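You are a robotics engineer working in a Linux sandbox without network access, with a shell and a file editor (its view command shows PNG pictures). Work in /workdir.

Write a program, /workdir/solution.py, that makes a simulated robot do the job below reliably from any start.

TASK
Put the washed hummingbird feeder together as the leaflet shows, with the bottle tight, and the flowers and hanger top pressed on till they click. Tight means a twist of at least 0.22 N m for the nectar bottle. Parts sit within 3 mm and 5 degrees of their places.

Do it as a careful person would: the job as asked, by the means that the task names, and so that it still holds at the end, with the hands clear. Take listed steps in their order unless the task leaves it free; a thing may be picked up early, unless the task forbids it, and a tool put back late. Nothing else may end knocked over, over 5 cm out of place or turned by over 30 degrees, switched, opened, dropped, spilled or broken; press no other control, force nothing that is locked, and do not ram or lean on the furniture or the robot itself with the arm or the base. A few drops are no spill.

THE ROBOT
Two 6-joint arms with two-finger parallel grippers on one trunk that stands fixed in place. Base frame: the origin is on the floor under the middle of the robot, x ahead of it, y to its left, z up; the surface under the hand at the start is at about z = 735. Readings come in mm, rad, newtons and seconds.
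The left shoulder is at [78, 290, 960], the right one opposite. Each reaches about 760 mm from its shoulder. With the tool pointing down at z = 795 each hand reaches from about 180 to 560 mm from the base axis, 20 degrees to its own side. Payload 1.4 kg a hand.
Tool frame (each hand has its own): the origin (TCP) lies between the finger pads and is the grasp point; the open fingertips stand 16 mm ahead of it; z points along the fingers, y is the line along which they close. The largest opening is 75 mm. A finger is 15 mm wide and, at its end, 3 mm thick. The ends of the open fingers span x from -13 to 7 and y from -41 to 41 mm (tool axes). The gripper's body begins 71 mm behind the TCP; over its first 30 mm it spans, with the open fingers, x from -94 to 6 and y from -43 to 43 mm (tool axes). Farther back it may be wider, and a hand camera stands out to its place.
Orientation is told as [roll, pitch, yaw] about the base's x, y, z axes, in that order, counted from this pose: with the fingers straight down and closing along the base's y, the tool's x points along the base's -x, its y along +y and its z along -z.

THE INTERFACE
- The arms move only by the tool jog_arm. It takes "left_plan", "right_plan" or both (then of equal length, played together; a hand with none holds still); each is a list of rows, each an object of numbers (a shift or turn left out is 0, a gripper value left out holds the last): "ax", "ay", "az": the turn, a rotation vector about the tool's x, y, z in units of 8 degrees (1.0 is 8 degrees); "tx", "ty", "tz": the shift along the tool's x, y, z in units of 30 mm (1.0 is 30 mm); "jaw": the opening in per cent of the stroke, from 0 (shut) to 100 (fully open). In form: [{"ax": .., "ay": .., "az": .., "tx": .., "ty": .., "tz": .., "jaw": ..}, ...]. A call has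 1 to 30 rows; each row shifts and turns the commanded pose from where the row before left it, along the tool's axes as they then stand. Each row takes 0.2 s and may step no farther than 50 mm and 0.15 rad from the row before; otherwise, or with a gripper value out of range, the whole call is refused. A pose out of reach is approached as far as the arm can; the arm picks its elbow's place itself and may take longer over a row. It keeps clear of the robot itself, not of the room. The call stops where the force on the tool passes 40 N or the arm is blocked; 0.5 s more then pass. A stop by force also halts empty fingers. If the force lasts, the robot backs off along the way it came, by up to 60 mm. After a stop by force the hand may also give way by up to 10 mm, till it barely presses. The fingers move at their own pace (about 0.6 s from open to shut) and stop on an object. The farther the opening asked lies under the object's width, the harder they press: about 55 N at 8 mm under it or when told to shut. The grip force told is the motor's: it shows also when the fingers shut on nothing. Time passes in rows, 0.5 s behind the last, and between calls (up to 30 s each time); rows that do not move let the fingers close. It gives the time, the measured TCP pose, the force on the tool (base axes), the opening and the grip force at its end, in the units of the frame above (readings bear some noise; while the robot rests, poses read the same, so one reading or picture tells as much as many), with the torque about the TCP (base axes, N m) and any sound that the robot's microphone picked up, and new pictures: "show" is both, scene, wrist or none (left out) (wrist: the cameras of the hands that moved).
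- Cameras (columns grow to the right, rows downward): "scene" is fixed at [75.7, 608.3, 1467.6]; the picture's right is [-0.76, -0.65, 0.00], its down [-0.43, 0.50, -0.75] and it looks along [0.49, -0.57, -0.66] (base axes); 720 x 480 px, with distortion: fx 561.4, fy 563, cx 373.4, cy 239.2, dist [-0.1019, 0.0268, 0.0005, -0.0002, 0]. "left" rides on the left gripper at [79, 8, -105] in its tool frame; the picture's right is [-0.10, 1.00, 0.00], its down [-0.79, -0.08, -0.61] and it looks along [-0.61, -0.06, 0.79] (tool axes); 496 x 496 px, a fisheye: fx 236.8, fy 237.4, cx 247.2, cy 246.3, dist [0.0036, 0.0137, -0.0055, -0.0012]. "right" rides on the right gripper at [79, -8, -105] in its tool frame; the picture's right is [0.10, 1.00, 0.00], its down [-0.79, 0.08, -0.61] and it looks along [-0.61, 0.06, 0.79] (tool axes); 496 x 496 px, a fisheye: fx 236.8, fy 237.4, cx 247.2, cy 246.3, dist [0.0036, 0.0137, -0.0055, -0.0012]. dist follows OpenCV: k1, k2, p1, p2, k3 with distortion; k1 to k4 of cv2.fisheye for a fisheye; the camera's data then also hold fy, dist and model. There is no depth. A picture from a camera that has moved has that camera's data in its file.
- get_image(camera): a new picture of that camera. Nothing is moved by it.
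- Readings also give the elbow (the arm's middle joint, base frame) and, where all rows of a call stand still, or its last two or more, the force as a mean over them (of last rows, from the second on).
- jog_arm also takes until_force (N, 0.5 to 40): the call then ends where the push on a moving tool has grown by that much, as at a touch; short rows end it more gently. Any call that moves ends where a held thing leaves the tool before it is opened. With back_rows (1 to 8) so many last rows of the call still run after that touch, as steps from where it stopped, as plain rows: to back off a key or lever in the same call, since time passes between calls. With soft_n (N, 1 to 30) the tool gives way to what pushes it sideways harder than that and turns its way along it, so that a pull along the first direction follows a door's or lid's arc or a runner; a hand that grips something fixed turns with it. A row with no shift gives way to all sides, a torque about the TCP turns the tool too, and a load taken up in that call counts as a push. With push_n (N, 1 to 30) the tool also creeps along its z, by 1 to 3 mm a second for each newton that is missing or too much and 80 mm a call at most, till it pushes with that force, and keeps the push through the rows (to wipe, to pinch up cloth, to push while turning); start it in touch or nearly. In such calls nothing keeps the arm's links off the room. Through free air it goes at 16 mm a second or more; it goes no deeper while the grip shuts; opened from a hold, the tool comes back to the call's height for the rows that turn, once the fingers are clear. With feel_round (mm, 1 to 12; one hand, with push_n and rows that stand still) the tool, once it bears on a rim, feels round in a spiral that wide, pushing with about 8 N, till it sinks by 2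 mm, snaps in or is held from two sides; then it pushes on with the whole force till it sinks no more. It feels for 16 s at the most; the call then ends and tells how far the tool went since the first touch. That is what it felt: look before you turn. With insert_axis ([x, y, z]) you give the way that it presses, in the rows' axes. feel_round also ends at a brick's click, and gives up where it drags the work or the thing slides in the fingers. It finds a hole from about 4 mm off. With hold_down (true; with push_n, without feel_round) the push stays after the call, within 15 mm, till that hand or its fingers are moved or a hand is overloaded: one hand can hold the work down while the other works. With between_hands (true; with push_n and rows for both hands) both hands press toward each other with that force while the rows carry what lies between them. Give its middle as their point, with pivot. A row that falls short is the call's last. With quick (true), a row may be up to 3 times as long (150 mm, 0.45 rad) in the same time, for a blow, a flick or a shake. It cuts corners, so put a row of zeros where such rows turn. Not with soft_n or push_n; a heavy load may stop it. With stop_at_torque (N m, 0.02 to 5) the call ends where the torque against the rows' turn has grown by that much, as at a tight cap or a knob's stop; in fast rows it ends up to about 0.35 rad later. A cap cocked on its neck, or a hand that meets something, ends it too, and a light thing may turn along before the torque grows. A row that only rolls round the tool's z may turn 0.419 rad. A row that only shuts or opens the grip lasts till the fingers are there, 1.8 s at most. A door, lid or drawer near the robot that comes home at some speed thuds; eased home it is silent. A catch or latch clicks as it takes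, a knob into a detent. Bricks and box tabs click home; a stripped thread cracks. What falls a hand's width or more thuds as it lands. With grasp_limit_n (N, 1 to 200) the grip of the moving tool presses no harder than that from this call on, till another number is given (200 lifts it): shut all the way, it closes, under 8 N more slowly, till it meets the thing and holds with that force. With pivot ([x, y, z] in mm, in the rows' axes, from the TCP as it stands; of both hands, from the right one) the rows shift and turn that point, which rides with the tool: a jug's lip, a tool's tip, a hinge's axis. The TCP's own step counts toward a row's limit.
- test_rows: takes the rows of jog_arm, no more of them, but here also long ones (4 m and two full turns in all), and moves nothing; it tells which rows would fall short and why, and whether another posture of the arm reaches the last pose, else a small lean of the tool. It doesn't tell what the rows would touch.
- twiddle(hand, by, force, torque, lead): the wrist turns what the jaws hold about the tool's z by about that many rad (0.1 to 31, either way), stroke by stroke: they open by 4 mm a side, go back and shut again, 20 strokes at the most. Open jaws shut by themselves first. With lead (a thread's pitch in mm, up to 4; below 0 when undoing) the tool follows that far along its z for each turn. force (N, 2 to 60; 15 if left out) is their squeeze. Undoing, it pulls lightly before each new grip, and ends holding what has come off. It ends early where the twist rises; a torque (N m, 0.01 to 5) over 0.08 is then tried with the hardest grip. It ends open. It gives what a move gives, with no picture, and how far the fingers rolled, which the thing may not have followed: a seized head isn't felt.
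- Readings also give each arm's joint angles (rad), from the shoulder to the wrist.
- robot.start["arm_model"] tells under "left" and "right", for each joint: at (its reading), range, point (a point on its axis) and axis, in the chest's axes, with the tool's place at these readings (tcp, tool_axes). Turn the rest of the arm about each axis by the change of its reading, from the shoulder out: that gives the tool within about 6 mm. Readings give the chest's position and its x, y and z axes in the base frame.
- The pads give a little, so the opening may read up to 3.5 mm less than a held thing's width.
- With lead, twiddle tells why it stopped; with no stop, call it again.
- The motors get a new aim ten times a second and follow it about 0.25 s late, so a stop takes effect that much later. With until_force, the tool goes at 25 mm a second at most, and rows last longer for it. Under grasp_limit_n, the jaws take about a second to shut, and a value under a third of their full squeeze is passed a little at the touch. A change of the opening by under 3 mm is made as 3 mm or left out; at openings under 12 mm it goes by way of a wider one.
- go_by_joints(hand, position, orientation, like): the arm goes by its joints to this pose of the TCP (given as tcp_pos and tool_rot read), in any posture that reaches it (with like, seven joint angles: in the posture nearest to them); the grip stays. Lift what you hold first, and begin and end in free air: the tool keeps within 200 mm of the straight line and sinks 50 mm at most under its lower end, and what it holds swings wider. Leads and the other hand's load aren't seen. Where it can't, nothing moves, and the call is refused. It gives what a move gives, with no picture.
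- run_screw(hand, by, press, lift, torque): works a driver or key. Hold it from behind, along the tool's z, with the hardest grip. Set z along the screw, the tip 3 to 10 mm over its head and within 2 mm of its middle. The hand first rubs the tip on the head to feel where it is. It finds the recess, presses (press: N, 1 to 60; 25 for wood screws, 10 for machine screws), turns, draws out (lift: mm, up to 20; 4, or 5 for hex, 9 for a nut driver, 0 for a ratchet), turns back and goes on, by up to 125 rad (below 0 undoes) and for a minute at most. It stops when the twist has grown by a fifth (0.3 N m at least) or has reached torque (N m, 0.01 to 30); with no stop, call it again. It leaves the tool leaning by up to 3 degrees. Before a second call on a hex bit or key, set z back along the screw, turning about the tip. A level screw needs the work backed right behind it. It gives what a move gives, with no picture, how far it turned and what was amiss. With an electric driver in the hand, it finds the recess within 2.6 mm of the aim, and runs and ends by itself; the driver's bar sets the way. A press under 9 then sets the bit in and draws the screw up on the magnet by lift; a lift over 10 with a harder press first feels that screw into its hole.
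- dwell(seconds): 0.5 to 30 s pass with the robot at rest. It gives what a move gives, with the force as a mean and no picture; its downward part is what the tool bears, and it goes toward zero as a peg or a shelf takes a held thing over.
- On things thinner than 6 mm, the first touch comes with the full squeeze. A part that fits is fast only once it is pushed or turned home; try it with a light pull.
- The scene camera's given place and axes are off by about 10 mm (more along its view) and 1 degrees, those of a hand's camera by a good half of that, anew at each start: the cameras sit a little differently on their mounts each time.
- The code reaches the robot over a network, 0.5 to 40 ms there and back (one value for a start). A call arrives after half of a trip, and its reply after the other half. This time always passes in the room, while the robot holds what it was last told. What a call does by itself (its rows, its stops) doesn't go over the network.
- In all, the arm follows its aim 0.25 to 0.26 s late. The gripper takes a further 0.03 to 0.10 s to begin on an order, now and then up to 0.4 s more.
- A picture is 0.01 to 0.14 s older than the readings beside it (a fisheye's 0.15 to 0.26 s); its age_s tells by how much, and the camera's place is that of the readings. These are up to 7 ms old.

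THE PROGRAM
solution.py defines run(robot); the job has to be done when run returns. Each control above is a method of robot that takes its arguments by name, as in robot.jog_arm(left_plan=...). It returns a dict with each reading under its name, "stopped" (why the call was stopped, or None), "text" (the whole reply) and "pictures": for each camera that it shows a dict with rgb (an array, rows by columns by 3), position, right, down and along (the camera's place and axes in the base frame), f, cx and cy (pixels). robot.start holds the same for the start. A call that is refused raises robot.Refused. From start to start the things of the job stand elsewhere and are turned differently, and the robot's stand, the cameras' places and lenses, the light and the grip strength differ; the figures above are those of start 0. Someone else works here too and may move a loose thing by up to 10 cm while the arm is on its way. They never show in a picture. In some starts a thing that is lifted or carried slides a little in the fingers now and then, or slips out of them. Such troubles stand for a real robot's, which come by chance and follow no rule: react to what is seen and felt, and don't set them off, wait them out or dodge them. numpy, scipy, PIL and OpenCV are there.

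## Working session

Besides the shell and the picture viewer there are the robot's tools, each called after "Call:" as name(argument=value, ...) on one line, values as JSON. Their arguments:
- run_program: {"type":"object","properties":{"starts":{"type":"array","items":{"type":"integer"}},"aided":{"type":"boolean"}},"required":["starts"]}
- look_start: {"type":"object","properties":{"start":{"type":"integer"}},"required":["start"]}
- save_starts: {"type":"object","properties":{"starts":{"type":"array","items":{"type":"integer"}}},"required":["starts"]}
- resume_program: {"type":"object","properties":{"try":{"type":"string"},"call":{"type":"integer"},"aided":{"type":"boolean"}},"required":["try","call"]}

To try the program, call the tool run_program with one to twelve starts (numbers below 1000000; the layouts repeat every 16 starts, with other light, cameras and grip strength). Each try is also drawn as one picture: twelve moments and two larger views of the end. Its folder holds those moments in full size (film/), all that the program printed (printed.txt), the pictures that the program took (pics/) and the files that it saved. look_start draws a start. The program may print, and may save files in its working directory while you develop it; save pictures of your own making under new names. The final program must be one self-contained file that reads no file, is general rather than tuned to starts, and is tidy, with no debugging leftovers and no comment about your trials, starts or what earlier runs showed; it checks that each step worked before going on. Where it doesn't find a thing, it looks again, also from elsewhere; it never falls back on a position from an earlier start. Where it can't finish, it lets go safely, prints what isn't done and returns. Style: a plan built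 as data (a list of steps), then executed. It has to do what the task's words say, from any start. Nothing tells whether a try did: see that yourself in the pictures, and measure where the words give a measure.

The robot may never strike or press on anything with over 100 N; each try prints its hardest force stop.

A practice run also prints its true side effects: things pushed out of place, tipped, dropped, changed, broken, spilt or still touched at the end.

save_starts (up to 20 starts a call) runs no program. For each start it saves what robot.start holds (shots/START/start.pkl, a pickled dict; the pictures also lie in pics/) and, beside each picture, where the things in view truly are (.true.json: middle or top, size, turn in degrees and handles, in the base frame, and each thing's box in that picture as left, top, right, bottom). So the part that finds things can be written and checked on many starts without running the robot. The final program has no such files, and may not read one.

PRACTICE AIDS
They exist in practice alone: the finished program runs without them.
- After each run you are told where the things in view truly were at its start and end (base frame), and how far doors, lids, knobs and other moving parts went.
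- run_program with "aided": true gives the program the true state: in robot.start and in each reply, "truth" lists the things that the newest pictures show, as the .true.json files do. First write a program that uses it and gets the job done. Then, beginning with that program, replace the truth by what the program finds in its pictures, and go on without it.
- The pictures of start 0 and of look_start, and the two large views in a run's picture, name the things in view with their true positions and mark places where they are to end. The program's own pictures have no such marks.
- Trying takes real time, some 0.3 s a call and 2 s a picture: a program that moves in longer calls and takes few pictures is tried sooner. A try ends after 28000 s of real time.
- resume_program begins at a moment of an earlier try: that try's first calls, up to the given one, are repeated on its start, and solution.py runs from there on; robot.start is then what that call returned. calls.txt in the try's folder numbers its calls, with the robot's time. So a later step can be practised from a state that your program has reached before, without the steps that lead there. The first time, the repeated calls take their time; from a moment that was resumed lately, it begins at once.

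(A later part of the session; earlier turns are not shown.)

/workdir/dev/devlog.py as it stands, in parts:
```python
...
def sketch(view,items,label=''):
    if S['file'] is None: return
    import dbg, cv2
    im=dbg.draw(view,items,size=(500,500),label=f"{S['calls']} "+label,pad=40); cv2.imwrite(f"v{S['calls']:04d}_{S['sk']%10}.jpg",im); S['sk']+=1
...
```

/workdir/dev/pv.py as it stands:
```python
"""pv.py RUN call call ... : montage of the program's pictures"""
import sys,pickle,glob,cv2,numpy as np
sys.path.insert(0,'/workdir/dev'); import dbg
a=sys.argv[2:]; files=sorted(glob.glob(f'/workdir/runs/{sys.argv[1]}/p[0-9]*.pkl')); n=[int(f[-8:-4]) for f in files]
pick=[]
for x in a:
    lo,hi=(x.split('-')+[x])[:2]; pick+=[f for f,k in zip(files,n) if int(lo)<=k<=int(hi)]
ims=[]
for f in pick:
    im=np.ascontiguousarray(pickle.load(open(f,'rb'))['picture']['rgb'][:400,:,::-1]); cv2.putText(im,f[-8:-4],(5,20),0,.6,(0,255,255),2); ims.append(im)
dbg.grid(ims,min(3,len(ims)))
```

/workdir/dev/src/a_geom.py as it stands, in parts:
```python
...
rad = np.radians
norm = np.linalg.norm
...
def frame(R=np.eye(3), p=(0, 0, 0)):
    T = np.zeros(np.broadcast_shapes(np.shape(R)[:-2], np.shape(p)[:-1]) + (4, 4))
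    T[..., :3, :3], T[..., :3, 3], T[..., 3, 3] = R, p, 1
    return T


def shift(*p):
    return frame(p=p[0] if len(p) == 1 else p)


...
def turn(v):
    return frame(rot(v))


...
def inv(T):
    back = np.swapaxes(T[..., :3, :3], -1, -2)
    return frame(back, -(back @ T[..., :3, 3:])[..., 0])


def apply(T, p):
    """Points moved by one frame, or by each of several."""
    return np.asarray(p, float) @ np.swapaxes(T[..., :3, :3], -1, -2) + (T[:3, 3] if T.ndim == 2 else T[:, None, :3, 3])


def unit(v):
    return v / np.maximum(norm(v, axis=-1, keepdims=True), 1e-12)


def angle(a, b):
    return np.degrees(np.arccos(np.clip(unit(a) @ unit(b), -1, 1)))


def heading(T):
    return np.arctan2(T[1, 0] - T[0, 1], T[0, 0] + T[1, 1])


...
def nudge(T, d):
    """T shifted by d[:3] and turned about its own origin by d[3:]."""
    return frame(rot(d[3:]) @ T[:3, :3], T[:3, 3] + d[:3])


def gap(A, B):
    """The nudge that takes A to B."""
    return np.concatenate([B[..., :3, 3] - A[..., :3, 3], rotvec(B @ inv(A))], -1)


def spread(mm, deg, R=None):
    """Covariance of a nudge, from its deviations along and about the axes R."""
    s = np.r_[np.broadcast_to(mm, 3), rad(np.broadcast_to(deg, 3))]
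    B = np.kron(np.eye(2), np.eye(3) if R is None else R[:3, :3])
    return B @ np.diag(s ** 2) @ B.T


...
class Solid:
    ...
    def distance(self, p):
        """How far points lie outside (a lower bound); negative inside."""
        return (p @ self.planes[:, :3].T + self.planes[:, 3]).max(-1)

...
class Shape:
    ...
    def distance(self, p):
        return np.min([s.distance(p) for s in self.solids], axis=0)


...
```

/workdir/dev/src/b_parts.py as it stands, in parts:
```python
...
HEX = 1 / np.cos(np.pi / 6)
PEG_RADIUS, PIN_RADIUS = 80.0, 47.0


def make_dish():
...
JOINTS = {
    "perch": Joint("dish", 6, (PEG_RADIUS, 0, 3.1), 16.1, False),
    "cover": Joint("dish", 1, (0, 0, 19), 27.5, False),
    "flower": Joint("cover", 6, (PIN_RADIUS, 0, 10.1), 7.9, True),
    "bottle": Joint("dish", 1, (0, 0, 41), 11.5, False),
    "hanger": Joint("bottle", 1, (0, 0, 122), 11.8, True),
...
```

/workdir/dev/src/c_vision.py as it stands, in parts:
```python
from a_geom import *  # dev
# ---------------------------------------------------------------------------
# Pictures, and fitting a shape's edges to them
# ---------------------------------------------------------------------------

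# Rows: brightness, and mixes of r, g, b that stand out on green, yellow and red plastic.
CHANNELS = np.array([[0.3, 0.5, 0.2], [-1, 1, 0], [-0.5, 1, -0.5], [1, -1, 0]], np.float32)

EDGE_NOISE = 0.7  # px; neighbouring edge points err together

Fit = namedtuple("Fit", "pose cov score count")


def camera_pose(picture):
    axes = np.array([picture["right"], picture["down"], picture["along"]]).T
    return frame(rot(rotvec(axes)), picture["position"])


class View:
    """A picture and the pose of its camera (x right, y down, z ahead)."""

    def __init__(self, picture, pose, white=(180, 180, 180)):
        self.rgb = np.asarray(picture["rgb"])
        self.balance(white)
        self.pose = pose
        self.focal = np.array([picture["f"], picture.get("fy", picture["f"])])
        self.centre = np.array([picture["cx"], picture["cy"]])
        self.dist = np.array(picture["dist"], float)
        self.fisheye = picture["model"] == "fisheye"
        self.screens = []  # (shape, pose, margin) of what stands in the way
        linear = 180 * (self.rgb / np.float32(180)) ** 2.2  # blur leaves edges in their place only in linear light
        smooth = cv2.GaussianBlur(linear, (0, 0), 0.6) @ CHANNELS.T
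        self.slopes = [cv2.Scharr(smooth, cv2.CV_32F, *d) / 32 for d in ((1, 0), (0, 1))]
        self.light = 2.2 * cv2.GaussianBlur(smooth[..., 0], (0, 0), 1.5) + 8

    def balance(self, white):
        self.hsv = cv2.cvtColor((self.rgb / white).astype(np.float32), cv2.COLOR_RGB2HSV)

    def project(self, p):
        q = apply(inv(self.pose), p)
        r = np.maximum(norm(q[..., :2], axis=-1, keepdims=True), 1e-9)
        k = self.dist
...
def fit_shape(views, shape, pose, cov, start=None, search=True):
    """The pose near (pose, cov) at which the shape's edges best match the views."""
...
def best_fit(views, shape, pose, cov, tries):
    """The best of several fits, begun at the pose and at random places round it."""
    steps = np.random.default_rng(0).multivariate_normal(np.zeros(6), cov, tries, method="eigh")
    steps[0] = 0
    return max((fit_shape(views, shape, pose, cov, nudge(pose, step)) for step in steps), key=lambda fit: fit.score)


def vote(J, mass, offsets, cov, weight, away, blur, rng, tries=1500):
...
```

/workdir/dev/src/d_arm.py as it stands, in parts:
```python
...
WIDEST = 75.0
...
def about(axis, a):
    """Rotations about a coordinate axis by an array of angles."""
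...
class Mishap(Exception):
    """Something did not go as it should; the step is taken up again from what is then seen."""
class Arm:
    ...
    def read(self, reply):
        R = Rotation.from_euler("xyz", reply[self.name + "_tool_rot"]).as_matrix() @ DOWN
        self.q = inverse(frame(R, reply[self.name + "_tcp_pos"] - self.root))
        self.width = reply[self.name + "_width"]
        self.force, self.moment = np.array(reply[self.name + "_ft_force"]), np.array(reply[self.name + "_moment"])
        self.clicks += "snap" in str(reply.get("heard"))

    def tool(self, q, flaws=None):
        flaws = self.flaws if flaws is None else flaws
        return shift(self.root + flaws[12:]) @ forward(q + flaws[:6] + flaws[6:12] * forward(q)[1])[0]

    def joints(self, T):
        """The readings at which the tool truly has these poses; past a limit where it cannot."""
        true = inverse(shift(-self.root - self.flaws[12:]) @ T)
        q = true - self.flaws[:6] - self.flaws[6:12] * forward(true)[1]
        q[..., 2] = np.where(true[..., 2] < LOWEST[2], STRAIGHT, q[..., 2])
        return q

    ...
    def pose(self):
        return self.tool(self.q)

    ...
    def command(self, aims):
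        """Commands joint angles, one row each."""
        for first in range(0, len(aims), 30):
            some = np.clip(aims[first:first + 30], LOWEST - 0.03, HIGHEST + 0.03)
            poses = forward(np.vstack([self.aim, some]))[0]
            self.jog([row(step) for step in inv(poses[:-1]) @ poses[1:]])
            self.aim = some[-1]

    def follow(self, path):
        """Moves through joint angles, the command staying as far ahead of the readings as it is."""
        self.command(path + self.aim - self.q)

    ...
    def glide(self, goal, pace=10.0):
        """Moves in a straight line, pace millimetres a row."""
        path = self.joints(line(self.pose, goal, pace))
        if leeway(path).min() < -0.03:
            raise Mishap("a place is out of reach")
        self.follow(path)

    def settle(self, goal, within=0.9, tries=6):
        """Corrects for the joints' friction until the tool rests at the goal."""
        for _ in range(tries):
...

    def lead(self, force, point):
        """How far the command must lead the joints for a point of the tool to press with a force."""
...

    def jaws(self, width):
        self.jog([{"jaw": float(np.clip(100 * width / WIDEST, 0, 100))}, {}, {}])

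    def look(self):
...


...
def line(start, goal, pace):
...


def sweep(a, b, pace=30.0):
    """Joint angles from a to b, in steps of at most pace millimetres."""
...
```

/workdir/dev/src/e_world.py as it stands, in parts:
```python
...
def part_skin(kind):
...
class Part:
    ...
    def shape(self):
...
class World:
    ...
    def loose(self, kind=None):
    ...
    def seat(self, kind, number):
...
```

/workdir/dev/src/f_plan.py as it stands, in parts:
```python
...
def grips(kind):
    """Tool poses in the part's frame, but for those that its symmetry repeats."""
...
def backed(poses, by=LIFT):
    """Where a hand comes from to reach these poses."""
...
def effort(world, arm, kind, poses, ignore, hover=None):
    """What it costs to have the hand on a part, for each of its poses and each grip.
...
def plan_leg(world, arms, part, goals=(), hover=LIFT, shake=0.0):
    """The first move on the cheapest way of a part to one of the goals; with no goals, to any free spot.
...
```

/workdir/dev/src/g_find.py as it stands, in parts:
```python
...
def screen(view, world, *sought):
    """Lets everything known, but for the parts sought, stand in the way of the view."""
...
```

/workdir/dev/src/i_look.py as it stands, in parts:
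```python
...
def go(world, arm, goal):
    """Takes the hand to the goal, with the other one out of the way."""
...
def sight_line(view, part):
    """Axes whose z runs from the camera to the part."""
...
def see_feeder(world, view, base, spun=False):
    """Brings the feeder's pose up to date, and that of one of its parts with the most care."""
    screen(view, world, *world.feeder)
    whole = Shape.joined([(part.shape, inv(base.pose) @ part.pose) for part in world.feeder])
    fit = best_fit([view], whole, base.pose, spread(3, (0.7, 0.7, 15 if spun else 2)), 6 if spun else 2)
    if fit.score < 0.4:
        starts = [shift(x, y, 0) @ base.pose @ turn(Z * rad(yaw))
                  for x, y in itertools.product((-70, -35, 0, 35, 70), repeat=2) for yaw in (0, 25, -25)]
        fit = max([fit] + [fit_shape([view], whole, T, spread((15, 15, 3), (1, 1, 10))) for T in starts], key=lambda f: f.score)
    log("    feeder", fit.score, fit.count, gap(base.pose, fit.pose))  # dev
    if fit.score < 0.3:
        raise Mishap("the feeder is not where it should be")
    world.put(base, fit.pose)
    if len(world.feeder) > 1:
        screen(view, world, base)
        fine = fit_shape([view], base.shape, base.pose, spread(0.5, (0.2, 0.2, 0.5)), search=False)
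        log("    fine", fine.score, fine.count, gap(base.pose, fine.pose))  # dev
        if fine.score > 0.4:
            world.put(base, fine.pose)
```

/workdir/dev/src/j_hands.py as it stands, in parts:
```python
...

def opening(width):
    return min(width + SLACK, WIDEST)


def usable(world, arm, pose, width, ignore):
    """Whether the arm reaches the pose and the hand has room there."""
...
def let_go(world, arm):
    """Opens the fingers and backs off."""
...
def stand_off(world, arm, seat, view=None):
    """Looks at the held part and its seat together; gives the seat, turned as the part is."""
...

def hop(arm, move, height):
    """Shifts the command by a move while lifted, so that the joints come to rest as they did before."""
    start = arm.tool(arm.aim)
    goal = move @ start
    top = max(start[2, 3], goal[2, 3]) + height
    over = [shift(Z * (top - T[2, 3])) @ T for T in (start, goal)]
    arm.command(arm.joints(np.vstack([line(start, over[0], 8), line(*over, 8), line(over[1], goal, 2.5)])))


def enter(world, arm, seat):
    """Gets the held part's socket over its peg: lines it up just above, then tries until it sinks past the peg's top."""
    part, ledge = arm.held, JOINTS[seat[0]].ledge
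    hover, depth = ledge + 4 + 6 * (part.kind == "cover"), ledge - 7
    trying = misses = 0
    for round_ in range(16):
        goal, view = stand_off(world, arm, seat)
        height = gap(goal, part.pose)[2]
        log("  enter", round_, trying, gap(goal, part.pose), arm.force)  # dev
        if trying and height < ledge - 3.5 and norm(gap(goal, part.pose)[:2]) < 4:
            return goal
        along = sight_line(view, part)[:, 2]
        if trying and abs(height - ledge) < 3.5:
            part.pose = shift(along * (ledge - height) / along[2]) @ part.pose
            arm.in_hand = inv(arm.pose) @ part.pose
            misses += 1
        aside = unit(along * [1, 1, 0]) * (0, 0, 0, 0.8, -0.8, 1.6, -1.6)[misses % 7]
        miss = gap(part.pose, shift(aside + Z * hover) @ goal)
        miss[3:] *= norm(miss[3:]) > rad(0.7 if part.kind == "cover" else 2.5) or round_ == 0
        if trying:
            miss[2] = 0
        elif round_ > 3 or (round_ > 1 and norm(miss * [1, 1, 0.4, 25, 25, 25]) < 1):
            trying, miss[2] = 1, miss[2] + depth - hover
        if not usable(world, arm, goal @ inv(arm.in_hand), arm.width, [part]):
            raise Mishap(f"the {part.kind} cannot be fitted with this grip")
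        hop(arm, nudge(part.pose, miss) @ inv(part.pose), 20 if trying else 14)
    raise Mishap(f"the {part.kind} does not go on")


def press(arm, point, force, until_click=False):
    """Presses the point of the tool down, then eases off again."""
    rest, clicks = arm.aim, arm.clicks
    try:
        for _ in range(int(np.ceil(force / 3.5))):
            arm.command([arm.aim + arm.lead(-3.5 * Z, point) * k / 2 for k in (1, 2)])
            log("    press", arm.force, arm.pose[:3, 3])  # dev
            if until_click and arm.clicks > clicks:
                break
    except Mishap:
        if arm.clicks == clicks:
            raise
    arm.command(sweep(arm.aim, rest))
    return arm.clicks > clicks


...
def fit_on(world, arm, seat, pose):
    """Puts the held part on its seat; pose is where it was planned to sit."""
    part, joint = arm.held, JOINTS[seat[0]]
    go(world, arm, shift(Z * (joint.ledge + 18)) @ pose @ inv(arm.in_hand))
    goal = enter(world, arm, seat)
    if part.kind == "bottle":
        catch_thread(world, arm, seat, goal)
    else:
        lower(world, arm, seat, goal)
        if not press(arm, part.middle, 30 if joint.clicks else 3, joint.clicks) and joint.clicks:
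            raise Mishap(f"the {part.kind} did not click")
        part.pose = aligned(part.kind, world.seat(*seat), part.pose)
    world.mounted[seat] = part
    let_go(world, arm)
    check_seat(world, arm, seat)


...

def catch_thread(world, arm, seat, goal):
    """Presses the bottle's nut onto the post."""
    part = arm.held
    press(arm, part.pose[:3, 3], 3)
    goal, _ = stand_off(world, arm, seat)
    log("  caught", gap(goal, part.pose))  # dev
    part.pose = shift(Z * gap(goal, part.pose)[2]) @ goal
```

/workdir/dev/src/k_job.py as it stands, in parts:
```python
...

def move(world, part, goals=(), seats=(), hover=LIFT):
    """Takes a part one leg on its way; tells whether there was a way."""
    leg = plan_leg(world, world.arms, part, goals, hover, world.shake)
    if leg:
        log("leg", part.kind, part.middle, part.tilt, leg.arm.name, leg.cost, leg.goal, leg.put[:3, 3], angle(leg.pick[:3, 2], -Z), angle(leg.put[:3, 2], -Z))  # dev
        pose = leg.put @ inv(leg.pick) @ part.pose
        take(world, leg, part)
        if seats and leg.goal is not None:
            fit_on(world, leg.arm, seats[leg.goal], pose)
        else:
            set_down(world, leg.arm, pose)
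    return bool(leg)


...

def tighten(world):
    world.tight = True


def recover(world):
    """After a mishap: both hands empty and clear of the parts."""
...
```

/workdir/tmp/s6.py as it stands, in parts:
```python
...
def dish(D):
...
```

View /workdir/tmp/v.png

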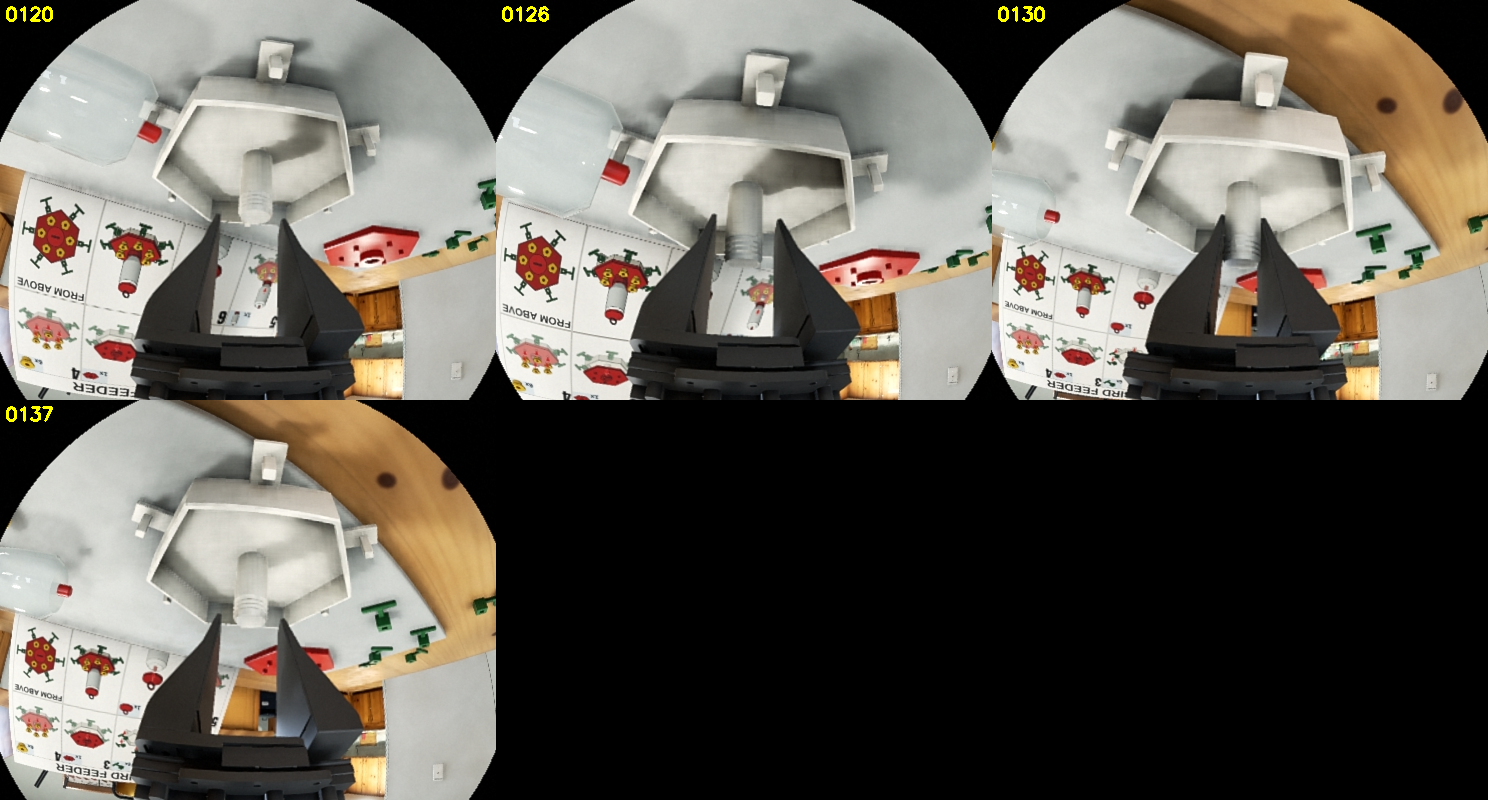

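```bash
cd /workdir && cat > dev/sub.py <<'E'
def sub(path,a,b,n=1):
    path='/workdir/dev/src/'+path
    s=open(path).read(); assert s.count(a)>=1,(path,a); open(path,'w').write(s.replace(a,b) if n==0 else s.replace(a,b,n))
def between(path,a,b,new):
    """replace from the start of a up to (not including) b"""
    path='/workdir/dev/src/'+path
    s=open(path).read(); i=s.index(a); j=len(s) if b is None else s.index(b,i+1); open(path,'w').write(s[:i]+new+s[j:])
E
python - <<'E'
import sys; sys.path.insert(0,'/workdir/dev')
from sub import *
sub('c_vision.py','''    """The best of several fits, begun at the pose and at random places round it."""
    steps = np.random.default_rng(0).multivariate_normal(np.zeros(6), cov, tries, method="eigh")
    steps[0] = 0
    return max((fit_shape(views, shape, pose, cov, nudge(pose, step)) for step in steps), key=lambda fit: fit.score)
''','''    """The best of several fits, begun at the pose and at random places round it."""
    steps = np.random.default_rng(0).multivariate_normal(np.zeros(6), cov, tries, method="eigh")
    steps[0] = 0
    fits = [fit_shape(views, shape, pose, cov, search=False)] + [fit_shape(views, shape, pose, cov, nudge(pose, step)) for step in steps]
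    return max(fits, key=lambda fit: fit.score)
''')
sub('i_look.py','6 if spun else 2)','8 if spun else 4)')
between('j_hands.py','def hop(','def press(','''def hop(arm, move, height):
    """Shifts the command by a move while lifted. Each joint comes in from the same side, and so rests as it did before."""
    start = arm.tool(arm.aim)
    goal = move @ start
    top = max(start[2, 3], goal[2, 3]) + height
    over = [shift(Z * (top - T[2, 3])) @ T for T in (start, goal)]
    up, down = arm.joints(line(start, over[0], 8)), arm.joints(line(over[1], goal, 3))
    above = arm.joints(over[1])
    arm.command(np.vstack([up, sweep(up[-1], above + SIDESTEP), above + SIDESTEP, above, above, down]))


def is_caught(world, arm, seat):
    """Whether the bottle's nut has taken the thread: a light pull then does not lift it off the post."""
    rest, start = arm.aim, arm.tool(arm.aim)
    arm.command(arm.joints(line(start, shift(Z * 26) @ start, 5)))
    goal, _ = stand_off(world, arm, seat)
    log("  pulled", gap(goal, arm.held.pose), arm.force)  # dev
    caught = gap(goal, arm.held.pose)[2] < JOINTS["bottle"].ledge + 3
    arm.command(sweep(arm.aim, rest, 4))
    return caught


def enter(world, arm, seat):
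    """Gets the held part's socket over its peg: lines it up just above, then tries until it sinks past the peg's top."""
    part, ledge = arm.held, JOINTS[seat[0]].ledge
    hover, depth = ledge + 4 + 6 * (part.kind == "cover"), ledge - 10
    trying = misses = 0
    for round_ in range(16):
        goal, view = stand_off(world, arm, seat)
        height = gap(goal, part.pose)[2]
        log("  enter", round_, trying, gap(goal, part.pose), arm.force)  # dev
        if round_ == 0 and not usable(world, arm, goal @ inv(arm.in_hand), arm.width, [part]):
            raise Mishap(f"the {part.kind} cannot be fitted with this grip")
        if trying and norm(gap(goal, part.pose)[:2]) < 4:
            if is_caught(world, arm, seat) if part.kind == "bottle" else height < ledge - 3.5:
                return goal
            goal, view = stand_off(world, arm, seat) if part.kind == "bottle" else (goal, view)
        along = sight_line(view, part)[:, 2]
        if trying and abs(height - ledge) < 3.5 and not misses:
            part.pose = shift(along * (ledge - height) / along[2]) @ part.pose
            arm.in_hand = inv(arm.pose) @ part.pose
        misses += trying
        aside = unit(along * [1, 1, 0]) * (0, 0, 0, 0.8, -0.8, 1.6, -1.6)[misses % 7]
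        miss = gap(part.pose, shift(aside + Z * hover) @ goal)
        miss[3:] *= norm(miss[3:]) > rad(0.7 if part.kind == "cover" else 2.5) or round_ == 0
        rise = 12 + trying * (hover - depth)
        if trying:
            miss[2] = 0
        elif round_ > 3 or (round_ > 0 and norm(miss * [1, 1, 0.4, 25, 25, 25]) < 1.1):
            trying, miss[2] = 1, miss[2] + depth - hover
        hop(arm, nudge(part.pose, miss) @ inv(part.pose), rise)
    raise Mishap(f"the {part.kind} does not go on")


''')
sub('j_hands.py','''

def opening(width):''','''
SIDESTEP = np.array([0.012, 0, 0, 0, 0.025, 0.04])  # more than the friction holds back the joints that a hop does not move


def opening(width):''')
sub('j_hands.py','''    if part.kind == "bottle":
        catch_thread(world, arm, seat, goal)
    else:''','''    if part.kind == "bottle":
        part.pose = shift(Z * THREAD) @ stand_off(world, arm, seat)[0]
    else:''')
sub('b_parts.py','PEG_RADIUS, PIN_RADIUS = 80.0, 47.0\n','PEG_RADIUS, PIN_RADIUS = 80.0, 47.0\nTHREAD, PITCH = 9.0, 3.0  # the bottle runs down so far, so far a turn\n')
between('j_hands.py','def catch_thread(',None,'''# ---------------------------------------------------------------------------
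# Screwing the bottle down
# ---------------------------------------------------------------------------

STROKE = 105  # degrees
TIGHT = 0.31  # N m as read: the twist asked for, the wrist's friction and a margin


def plan_stroke(world):
    """The arm and its grip, from the bottle's foot, for the easiest stroke."""
    foot = shift(world.mounted["bottle", 0].pose[:3, 3])
    options, poses, found = grips("bottle"), foot @ frame(about(2, rad(np.arange(0, -360, -15)))), []
    lean = np.degrees(np.arccos(-options.poses[:, 2, 2]))
    for arm in world.arms:
        cost = effort(world, arm, "bottle", poses, [world.mounted["bottle", 0]])
        cost = np.mean([np.roll(cost, -k, 0) for k in range(STROKE // 15 + 1)], axis=0) + options.costs + 0.04 * lean
        n, g = np.unravel_index(cost.argmin(), cost.shape)
        found.append((cost[n, g], arm, inv(foot) @ poses[n] @ options.poses[g]))
    cost, arm, grip = min(found, key=lambda option: option[0])
    log("stroke", arm.name, cost, grip[:3, 3], angle(grip[:3, 2], -Z))  # dev
    if cost == np.inf:
        raise Mishap("the bottle cannot be turned where it stands")
    return arm, grip


def twist(arm, foot, grip, step, steps, force):
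    """Grips the bottle, bears down on it and turns it; gives the greatest twist felt."""
    arm.settle(foot @ grip, 1.2, 4)
    arm.jaws(0)
    if not 48 < arm.width < 60:
        raise Mishap("the fingers missed the bottle")
    calm, idle, felt = arm.moment[2], arm.aim - arm.q, 0.0
    for _ in range(int(np.ceil(force / 4))):
        arm.command([arm.aim + arm.lead(-Z * force / np.ceil(force / 4), foot[:3, 3])])
    calm = arm.moment[2] + np.cross(arm.pose[:3, 3] - foot[:3, 3], arm.force)[2]
    pressed = arm.pose
    for k in range(1, steps + 1):
        goal = foot @ turn(-Z * rad(step * k)) @ inv(foot) @ pressed
        goal[2, 3] = arm.pose[2, 3] - PITCH * step / 360
        arm.glide(goal)
        felt = max(felt, arm.moment[2] + np.cross(arm.pose[:3, 3] - foot[:3, 3], arm.force)[2] - calm)
        log("    twist", k, gap(goal, arm.pose), arm.force, arm.moment * 1000, felt)  # dev
        if felt > 1.3 * TIGHT:
            break
    for _ in range(2):
        arm.command(sweep(arm.aim, arm.q + idle))
    arm.jaws(WIDEST)
    return felt


def tighten(world):
    """Runs the bottle down stroke by stroke. Once the dish turns along, it bears down so that the mat holds the dish."""
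    bottle = world.mounted["bottle", 0]
    arm, grip = plan_stroke(world)
    arm.jaws(WIDEST)
    go(world, arm, backed(shift(bottle.pose[:3, 3]) @ grip, 45))
    see_feeder(world, arm.look(), world.dish)
    arm.glide(shift(bottle.pose[:3, 3]) @ grip, 6)
    down = False
    for _ in range(16):
        foot, before = shift(bottle.pose[:3, 3]), world.dish.pose
        step, steps, force = (4, 10, 26) if down else (STROKE / 5, 5, 3)
        felt = twist(arm, foot, grip, step, steps, force)
        arm.follow(arm.joints(foot @ frame(about(2, np.linspace(-rad(step * steps), 0, 16))) @ grip))
        view = arm.look()
        see_feeder(world, view, world.dish, spun=True)
        screen(view, world, bottle)
        fit = best_fit([view], bottle.shape, bottle.pose, spread((0.3, 0.3, 1.5), 0.3), 3)
        rise = gap(world.seat("bottle", 0), fit.pose)[2]
        bottle.pose = shift(Z * rise) @ world.seat("bottle", 0)
        sketch(view, [(p.shape, p.pose) for p in world.feeder], "screw")  # dev
        log("  stroked", felt, rise, fit.score, gap(before, world.dish.pose))  # dev
        if felt > TIGHT and down:
            world.tight = True
            bottle.pose = world.seat("bottle", 0)
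            break
        down = not down and (felt > TIGHT or abs(heading(inv(before) @ world.dish.pose)) > rad(6) or rise < 0.3)
        if norm(gap(world.site, world.dish.pose)[:2]) > 40:
            break
    let_go(world, arm)
''')
sub('k_job.py','''def tighten(world):
    world.tight = True


''','')
sub('k_job.py','''def move(world, part, goals=(), seats=(), hover=LIFT):
    """Takes a part one leg on its way; tells whether there was a way."""
    leg = plan_leg(world, world.arms, part, goals, hover, world.shake)
''','''def burdens(world, part):
    """The loose parts that lie over a part."""
    raised = apply(shift(np.outer((8, 16, 24, 32), Z)) @ part.pose, part_skin(part.kind)).reshape(-1, 3)
    return [other for other in world.loose() if other is not part and other.shape.distance(apply(inv(other.pose), raised)).min() < 1.5]


def move(world, part, goals=(), seats=(), hover=LIFT, first=True):
    """Takes a part one leg on its way, or else what lies over it; tells whether there was a way."""
    if first and any(move(world, other, first=False) for other in burdens(world, part)):
        return True
    leg = plan_leg(world, world.arms, part, goals, hover, world.shake)
''')
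sub('j_hands.py','''    calm, idle, felt = arm.moment[2], arm.aim - arm.q, 0.0
''','''    idle, felt = arm.aim - arm.q, 0.0
''')
sub('j_hands.py','arm.moment[2] + np.cross(arm.pose[:3, 3] - foot[:3, 3], arm.force)[2]','arm.twist(foot[:3, 3])',0)
sub('d_arm.py','''    def jaws(self, width):''','''    def twist(self, point):
        """The torque on the tool about the vertical through a point (N m)."""
        return self.moment[2] + np.cross(self.pose[:3, 3] - point, self.force)[2] / 1000

    def jaws(self, width):''')
E
cat > solution.py <<'E'
import sys; sys.path[:0]=['/workdir/dev/src','/workdir/dev']
import k_job, devlog
def run(robot):
    devlog.S['stop']=lambda w,name: w.shake>1.5 or devlog.S['calls']>1400
    try: k_job.run(devlog.Spy(robot))
    except devlog.Stop: pass
E
cd dev/src && python -c "
import sys; sys.path.insert(0,'..')
import k_job"; grep -n "M=\|moment\|\[" /workdir/runs/023_start0/printed.txt | tail -12 | cut -c1-200
```

```text
34:  [60] t=716.5 right n=2 {} p=[478.  -28.2 892.4] F=[-1.3, -0.6, 7.3] M=[-0.18, 0.28, -0.04] w=53.1 g=54.9 stop=None {'stops so far': 1}
35:  [61] t=717.2 right n=1 {} p=[477.7 -26.7 892.2] F=[-1.0, -1.2, 5.5] M=[-0.1, -0.08, 0.15] w=53.1 g=54.8 stop=None {'stops so far': 1}
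36:  [62] t=718.4 right n=3 {} p=[477.9 -26.9 892.4] F=[-0.6, 0.0, 7.3] M=[0.0, -0.05, 0.09] w=53.1 g=55.0 stop=None {'stops so far': 1}
37:6 0 [ -1.99  -3.21 125.83] [-0.6  0.   7.3] [0.0, -0.05, 0.09] -3.4
38:  [63] t=719.0 right n=1 {} p=[477.1 -28.1 892.3] F=[0.4, -1.0, 6.5] M=[-0.08, -0.05, 0.13] w=53.1 g=55.0 stop=None {'stops so far': 1}
39:  [64] t=720.2 right n=3 {} p=[477.2 -28.2 892.3] F=[-1.0, -1.3, 6.2] M=[0.02, 0.03, 0.11] w=53.1 g=55.3 stop=None {'stops so far': 1}
40:6 1 [ -2.7   -4.47 125.71] [-1.  -1.3  6.2] [0.02, 0.03, 0.11] -3.9
41:  [65] t=720.9 right n=1 {} p=[476.5 -27.5 892.3] F=[-0.3, -1.0, 6.7] M=[-0.11, -0.05, 0.15] w=53.1 g=54.9 stop=None {'stops so far': 1}
42:  [66] t=722.0 right n=3 {} p=[476.6 -27.5 892.5] F=[0.9, -0.1, 7.5] M=[0.03, -0.01, 0.11] w=53.1 g=55.3 stop=None {'stops so far': 1}
43:6 2 [ -3.28  -3.83 125.88] [ 0.9 -0.1  7.5] [0.03, -0.01, 0.11] -3.9
44:  [67] t=722.9 right n=2 {'show': 'wrist'} p=[476.6 -27.5 892.5] F=[-0.3, -0.6, 7.8] M=[0.0, -0.01, 0.13] w=53.1 g=54.5 stop=None {'stops so far': 1}
45:      truth [('dish', [477.0, -28.0, 773.0], -16.0, 0), ('bottle', [477.0, -28.0, 855.0], 144.0, 0)]
```

Call:
run_program(starts=[0,1,2,3], aided=true)

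```text
start 0: the program ran to its end; ended at 562 s after 236 calls; force stops 0; side effects: none; picture: runs/034_start0/film.png
truly, at the start (base frame, mm): nectar dish middle [613.0, -9.0, 773.0], turned 98.0 degrees; feeder cover middle [640.0, 235.0, 758.0], turned -90.0 degrees; perch middle [518.0, 305.0, 754.0], turned 180.0 degrees; perch middle [366.0, 256.0, 742.0], turned -111.0 degrees; perch middle [577.0, 127.0, 754.0], turned -78.0 degrees; perch middle [431.0, 265.0, 754.0], turned -18.0 degrees; perch middle [498.0, 375.0, 747.0], turned -30.0 degrees; perch middle [353.0, -66.0, 742.0], turned 100.0 degrees; feeding flower middle [515.0, -201.0, 755.0], turned -163.0 degrees; feeding flower middle [477.0, -289.0, 755.0], turned 21.0 degrees; feeding flower middle [498.0, -393.0, 743.0], turned 173.0 degrees; feeding flower middle [601.0, -395.0, 743.0], turned 34.0 degrees; feeding flower middle [391.0, -262.0, 743.0], turned -143.0 degrees; feeding flower middle [517.0, -337.0, 755.0], turned -179.0 degrees; nectar bottle middle [655.0, -200.0, 814.0], turned -90.0 degrees; hanger top middle [602.0, -273.0, 769.0], turned -9.0 degrees
truly, at the end (base frame, mm): nectar dish middle [477.0, -15.0, 773.0], turned 90.0 degrees; feeder cover middle [640.0, 235.0, 758.0], turned -90.0 degrees; perch middle [518.0, 305.0, 754.0], turned -180.0 degrees; perch middle [366.0, 256.0, 742.0], turned -111.0 degrees; perch middle [398.0, -61.0, 758.0], turned -150.0 degrees; perch middle [310.0, -7.0, 742.0], turned -46.0 degrees; perch middle [498.0, 375.0, 747.0], turned -30.0 degrees; perch middle [398.0, 31.0, 758.0], turned 151.0 degrees; feeding flower middle [515.0, -201.0, 755.0], turned -163.0 degrees; feeding flower middle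 [477.0, -289.0, 755.0], turned 21.0 degrees; feeding flower middle [498.0, -393.0, 743.0], turned 173.0 degrees; feeding flower middle [601.0, -395.0, 743.0], turned 34.0 degrees; feeding flower middle [391.0, -262.0, 743.0], turned -143.0 degrees; feeding flower middle [517.0, -337.0, 755.0], turned -179.0 degrees; nectar bottle middle [655.0, -200.0, 814.0], turned -90.0 degrees; hanger top middle [602.0, -273.0, 769.0], turned -9.0 degrees
put the six perches on their pegs: the feeder is not where it should be
put the six perches on their pegs: no perch can be taken
put the six perches on their pegs: no perch can be taken
put the six perches on their pegs: no perch can be taken

start 1: the program ran to its end; ended at 535 s after 246 calls; force stops 0; side effects: feeder perch4 is still touched; picture: runs/034_start1/film.png
truly, at the start (base frame, mm): nectar dish middle [618.0, 23.0, 773.0], turned -177.0 degrees; feeder cover middle [648.0, 397.0, 758.0], turned -160.0 degrees; perch middle [518.0, 355.0, 754.0], turned 180.0 degrees; perch middle [353.0, 289.0, 742.0], turned 50.0 degrees; perch middle [599.0, 184.0, 754.0], turned -84.0 degrees; perch middle [445.0, 342.0, 754.0], turned 98.0 degrees; perch middle [486.0, 254.0, 754.0], turned -132.0 degrees; perch middle [373.0, 84.0, 742.0], turned -49.0 degrees; feeding flower middle [558.0, -153.0, 755.0], turned -58.0 degrees; feeding flower middle [447.0, -282.0, 755.0], turned 13.0 degrees; feeding flower middle [576.0, -208.0, 755.0], turned 80.0 degrees; feeding flower middle [511.0, -377.0, 743.0], turned 40.0 degrees; feeding flower middle [506.0, -193.0, 755.0], turned 175.0 degrees; feeding flower middle [369.0, -189.0, 743.0], turned -149.0 degrees; nectar bottle middle [655.0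, -150.0, 814.0], turned -90.0 degrees; hanger top middle [613.0, -275.0, 769.0], turned -72.0 degrees
truly, at the end (base frame, mm): nectar dish middle [477.0, -22.0, 773.0], turned 150.0 degrees; feeder cover middle [648.0, 397.0, 758.0], turned -160.0 degrees; perch middle [518.0, 355.0, 754.0], turned 180.0 degrees; perch middle [353.0, 289.0, 742.0], turned 50.0 degrees; perch middle [397.0, 24.0, 758.0], turned 150.0 degrees; perch middle [445.0, 342.0, 754.0], turned 98.0 degrees; perch middle [475.0, 75.0, 825.0], turned 90.0 degrees; perch middle [397.0, -68.0, 758.0], turned -150.0 degrees; feeding flower middle [558.0, -153.0, 755.0], turned -58.0 degrees; feeding flower middle [447.0, -282.0, 755.0], turned 13.0 degrees; feeding flower middle [576.0, -208.0, 755.0], turned 80.0 degrees; feeding flower middle [511.0, -377.0, 743.0], turned 40.0 degrees; feeding flower middle [506.0, -193.0, 755.0], turned 176.0 degrees; feeding flower middle [369.0, -189.0, 743.0], turned -149.0 degrees; nectar bottle middle [655.0, -150.0, 814.0], turned -90.0 degrees; hanger top middle [613.0, -275.0, 769.0], turned -72.0 degrees
put the six perches on their pegs: the perch is gone from its place
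put the six perches on their pegs: the feeder is not where it should be
put the six perches on their pegs: the feeder is not where it should be
put the six perches on their pegs: the feeder is not where it should be

start 2: the program crashed; ended at 60 s after 24 calls; force stops 0; side effects: none; picture: runs/034_start2/film.png
truly, at the start (base frame, mm): nectar dish middle [637.0, 108.0, 773.0], turned 89.0 degrees; feeder cover middle [640.0, 285.0, 758.0], turned -90.0 degrees; perch middle [509.0, 328.0, 754.0], turned 166.0 degrees; perch middle [592.0, 416.0, 747.0], turned 11.0 degrees; perch middle [481.0, 162.0, 754.0], turned 80.0 degrees; perch middle [431.0, 381.0, 754.0], turned 89.0 degrees; perch middle [389.0, 315.0, 747.0], turned -90.0 degrees; perch middle [377.0, 227.0, 742.0], turned -160.0 degrees; feeding flower middle [500.0, -82.0, 755.0], turned -121.0 degrees; feeding flower middle [394.0, -201.0, 744.0], turned -140.0 degrees; feeding flower middle [536.0, -302.0, 755.0], turned 20.0 degrees; feeding flower middle [433.0, -352.0, 743.0], turned -143.0 degrees; feeding flower middle [548.0, -221.0, 755.0], turned -18.0 degrees; feeding flower middle [418.0, -303.0, 755.0], turned -1.0 degrees; nectar bottle middle [631.0, -115.0, 774.0], turned 108.0 degrees; hanger top middle [634.0, -330.0, 766.0], turned -168.0 degrees
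truly, at the end (base frame, mm): nectar dish middle [637.0, 108.0, 773.0], turned 89.0 degrees; feeder cover middle [640.0, 285.0, 758.0], turned -90.0 degrees; perch middle [509.0, 328.0, 754.0], turned 166.0 degrees; perch middle [592.0, 416.0, 747.0], turned 11.0 degrees; perch middle [481.0, 162.0, 754.0], turned 80.0 degrees; perch middle [431.0, 381.0, 754.0], turned 89.0 degrees; perch middle [389.0, 315.0, 747.0], turned -90.0 degrees; perch middle [377.0, 227.0, 742.0], turned -160.0 degrees; feeding flower middle [500.0, -82.0, 755.0], turned -121.0 degrees; feeding flower middle [394.0, -201.0, 744.0], turned -140.0 degrees; feeding flower middle [536.0, -302.0, 755.0], turned 20.0 degrees; feeding flower middle [433.0, -352.0, 743.0], turned -143.0 degrees; feeding flower middle [548.0, -221.0, 755.0], turned -18.0 degrees; feeding flower middle [418.0, -303.0, 755.0], turned -1.0 degrees; nectar bottle middle [631.0, -115.0, 774.0], turned 108.0 degrees; hanger top middle [634.0, -330.0, 766.0], turned -168.0 degrees
  return _methods._mean(a, axis=axis, dtype=dtype,
  ret = um.true_divide(
Traceback (most recent call last):
  File "solution.py", line 5, in run
    try: k_job.run(devlog.Spy(robot))
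         ~~~~~~~~~^^^^^^^^^^^^^^^^^^^
  File "/workdir/dev/src/k_job.py", line 143, in run
    world = prepare(robot)
  File "/workdir/dev/src/k_job.py", line 116, in prepare
    if dish is not None and all(calibrate(arm, dish) for arm in arms):
                            ~~~^^^^^^^^^^^^^^^^^^^^^^^^^^^^^^^^^^^^^^
  File "/workdir/dev/src/k_job.py", line 116, in <genexpr>
    if dish is not None and all(calibrate(arm, dish) for arm in arms):
                                ~~~~~~~~~^^^^^^^^^^^
  File "/workdir/dev/src/h_start.py", line 82, in calibrate
    postures, sightings, mount, worst = calibration_postures(arm, dish), [], arm.mount, 0
                                        ~~~~~~~~~~~~~~~~~~~~^^^^^^^^^^^
  File "/workdir/dev/src/h_start.py", line 54, in calibration_postures
    chosen = [q[np.argmin(norm(q - np.median(q, 0), axis=1))]]
                ~~~~~~~~~^^^^^^^^^^^^^^^^^^^^^^^^^^^^^^^^^^^
ValueError: attempt to get argmin of an empty sequence

start 3: the program ran to its end; ended at 633 s after 309 calls; force stops 0; side effects: feeder perch2 is still touched; picture: runs/034_start3/film.png
truly, at the start (base frame, mm): nectar dish middle [600.0, -60.0, 773.0], turned -90.0 degrees; feeder cover middle [640.0, 185.0, 758.0], turned -90.0 degrees; perch middle [514.0, 255.0, 754.0], turned -141.0 degrees; perch middle [573.0, 328.0, 742.0], turned 71.0 degrees; perch middle [529.0, 63.0, 754.0], turned 179.0 degrees; perch middle [432.0, 242.0, 754.0], turned -107.0 degrees; perch middle [451.0, 139.0, 754.0], turned -107.0 degrees; perch middle [444.0, 69.0, 754.0], turned -120.0 degrees; feeding flower middle [505.0, -210.0, 755.0], turned -53.0 degrees; feeding flower middle [500.0, -326.0, 755.0], turned 136.0 degrees; feeding flower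 middle [388.0, -330.0, 743.0], turned -174.0 degrees; feeding flower middle [551.0, -327.0, 755.0], turned -9.0 degrees; feeding flower middle [505.0, -471.0, 743.0], turned 78.0 degrees; feeding flower middle [575.0, -417.0, 755.0], turned -85.0 degrees; nectar bottle middle [585.0, -198.0, 774.0], turned -97.0 degrees; hanger top middle [672.0, -443.0, 763.0], turned 167.0 degrees
truly, at the end (base frame, mm): nectar dish middle [477.0, -11.0, 773.0], turned -91.0 degrees; feeder cover middle [640.0, 185.0, 758.0], turned -90.0 degrees; perch middle [328.0, 339.0, 742.0], turned -163.0 degrees; perch middle [573.0, 328.0, 742.0], turned 71.0 degrees; perch middle [473.0, 76.0, 816.0], turned 90.0 degrees; perch middle [398.0, 35.0, 758.0], turned 150.0 degrees; perch middle [397.0, -57.0, 758.0], turned -150.0 degrees; perch middle [327.0, 239.0, 742.0], turned 166.0 degrees; feeding flower middle [505.0, -210.0, 755.0], turned -53.0 degrees; feeding flower middle [500.0, -326.0, 755.0], turned 136.0 degrees; feeding flower middle [388.0, -330.0, 743.0], turned -174.0 degrees; feeding flower middle [551.0, -327.0, 755.0], turned -10.0 degrees; feeding flower middle [505.0, -471.0, 743.0], turned 78.0 degrees; feeding flower middle [575.0, -417.0, 755.0], turned -85.0 degrees; nectar bottle middle [642.0, -207.0, 775.0], turned 0.0 degrees; hanger top middle [672.0, -443.0, 763.0], turned 167.0 degrees
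set the dish ready: the bottle is gone from its place
put the six perches on their pegs: the perch is gone from its place
put the six perches on their pegs: the perch is not where it should be
put the six perches on their pegs: the perch is gone from its place
put the six perches on their pegs: the feeder is not where it should be
put the six perches on their pegs: the perch is gone from its place
put the six perches on their pegs: the feeder is not where it should be
put the six perches on their pegs: the feeder is not where it should be
```

```bash
cd /workdir; cat > dev/lg.sh <<'E'
#!/bin/bash
# lg.sh RUN FROM TO [pattern to drop]
awk -F'[][]' -v a=$2 -v b=$3 '$2>=a && $2<=b' /workdir/runs/$1/log.txt | grep -v "${4:-guess\|  fine}" | sed 's/  */ /g; s/\[ /[/g' | cut -c1-${5:-150}
E
chmod +x dev/lg.sh; dev/lg.sh 034_start2 0 30; dev/lg.sh 034_start0 215 240;  grep STEP runs/034_start*/log.txt | awk -F: '{a[$1]=$0} END{for(k in a) print a[k]}'
```

```text
[0] mount left 0.92 [0.2 -5.3 -1.8 0.6 0.6 -0.2]
[1] mount right 0.92 [-5. 0.1 2.6 0.7 0.5 -0.3]
[3] search 0.57 731 [637.4 89.9 746.5]
[5] sighting 0.64 755 [-1. 14.3 -2.2 -1.7 0.8 2.3]
[5] flaws left 1 [0. 0. 0. 0. 0. 0.] [-1.5 -0.1 -0.1 2.4 -70.2 84.8] [3.2 -7.8 3.3]
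[7] sighting 0.60 765 [0.1 -1.1 0.9 -0.4 -1. 0.2]
[7] flaws left 2 [0. 0.1 0.2 1.4 22.1 15.8] [-0.4 0.1 -0.1 16.4 -42.4 153.6] [2.8 -17.4 5.6]
[9] sighting 0.64 771 [2.1 -0.5 1.7 -0.5 -0.4 0.3]
[9] flaws left 3 [0.3 0.2 0.4 34.2 11.9 26. ] [-0.3 0. 0.3 13.8 -54.9 161.3] [3.1 -18.9 6.5]
[11] sighting 0.68 705 [-1.7 -3.4 -1.5 -0.7 0.2 -0.2]
[11] flaws left 4 [0.4 1. 0.6 21.2 9.5 40.1] [-0.4 -0.1 0.3 5.5 -73.1 159.8] [3.1 -18.8 5.5]
[13] sighting 0.63 754 [-0.3 1.5 -0. 0. 0. -0. ]
[13] flaws left 5 [0.5 1. 0.5 24.2 8.2 34.8] [-0.3 -0.3 0.3 16.7 -70.1 164.5] [3.5 -20. 4.3]
[15] sighting 0.71 719 [0.3 -0.7 -0.6 -0.6 -0.8 0.2]
[15] flaws left 6 [0.4 0.9 0.5 40. 47.8 33.7] [-0.1 -0.2 0.4 12.7 -72.7 177.5] [3. -21.9 5.6]
[17] sighting 0.70 660 [-1. -0.4 -0.3 0.2 -0.1 0.1]
[17] flaws left 7 [0.5 0.9 0.4 44.5 43.9 30.4] [-0.2 -0.5 0.4 27.5 -71.2 174.2] [4.6 -21.7 3.7]
[20] sighting 0.59 760 [1.2 -0.1 1.1 0.4 -0.4 -0.1]
[20] flaws left 8 [0.4 0.9 0.4 51.7 47.3 29.8] [-0.2 -0.7 0.7 24.5 -66.7 170.9] [5.4 -21.3 3.2]
[22] sighting 0.70 680 [0.4 1.1 -0.9 0.2 -0.7 0. ]
[22] flaws left 9 [0.4 0.9 0.4 52.7 56.2 29.2] [-0.3 -0.7 0.7 30.3 -63.3 164.3] [6.2 -20.5 3.4]
[215] follow perch 0.56 0.58 107 [-0.1 -0.7 0.1 1.8 1. 1.3]
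[217] feeder 0.67 961 [1.1 -5.7 -1.8 -0.4 0.1 -0.2]
[217] follow perch 0.54 0.57 104 [-0.1 -0. 0. 0.1 -1.9 -0.7]
[217] enter 0 0 [0.3 4.7 38.2 0.6 -2.3 -0.2] [-0.3 0.1 0. ]
[219] feeder 0.60 904 [0.4 0.3 0.3 -0.2 0.2 0.1]
[219] follow perch 0.57 0.58 102 [0.1 0.1 0. -0.1 -0.6 0. ]
[219] enter 1 0 [2.2 -1.8 22. -0.6 -0.9 -0.1] [-0.1 -0.3 0.3]
[221] feeder 0.40 894 [-1.5 -3.9 2. -1.3 -0.1 -0.7]
[221] follow perch 0.53 0.56 99 [0.1 -0. 0. -0.2 -0.3 0.3]
[221] enter 2 0 [3. 3.9 19.1 0.6 -1.2 0.8] [-0.1 0.3 0.6]
[223] feeder 0.23 861 [-5. -6.5 2. -2.9 0.8 -2. ]
[223] MISHAP the feeder is not where it should be
[223] ==== STEP put the six perches on their pegs t 474.40 cpu 171 wall 294
[226] follow perch 0.64 0.64 105 [-0. 0.1 -0. -0.6 -0.5 -0.2]
[232] seen perch [298.6 -9.8 748.1] 0.88 0.63 was -inf
[232] MISHAP no perch can be taken
[232] ==== STEP put the six perches on their pegs t 496.00 cpu 266 wall 409
[234] MISHAP no perch can be taken
[234] ==== STEP put the six perches on their pegs t 529.00 cpu 364 wall 524
[236] MISHAP no perch can be taken
[236] ==== STEP put the six perches on their pegs t 561.60 cpu 460 wall 637
runs/034_start1/log.txt:[246] ==== STEP put the six perches on their pegs t 535.30 cpu 167 wall 342
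runs/034_start0/log.txt:[236] ==== STEP put the six perches on their pegs t 561.60 cpu 460 wall 637
runs/034_start3/log.txt:[309] ==== STEP put the six perches on their pegs t 632.70 cpu 199 wall 400
```

```bash
cd /workdir && python dev/pv.py 034_start0 222-236
```

```text
(no output)
```

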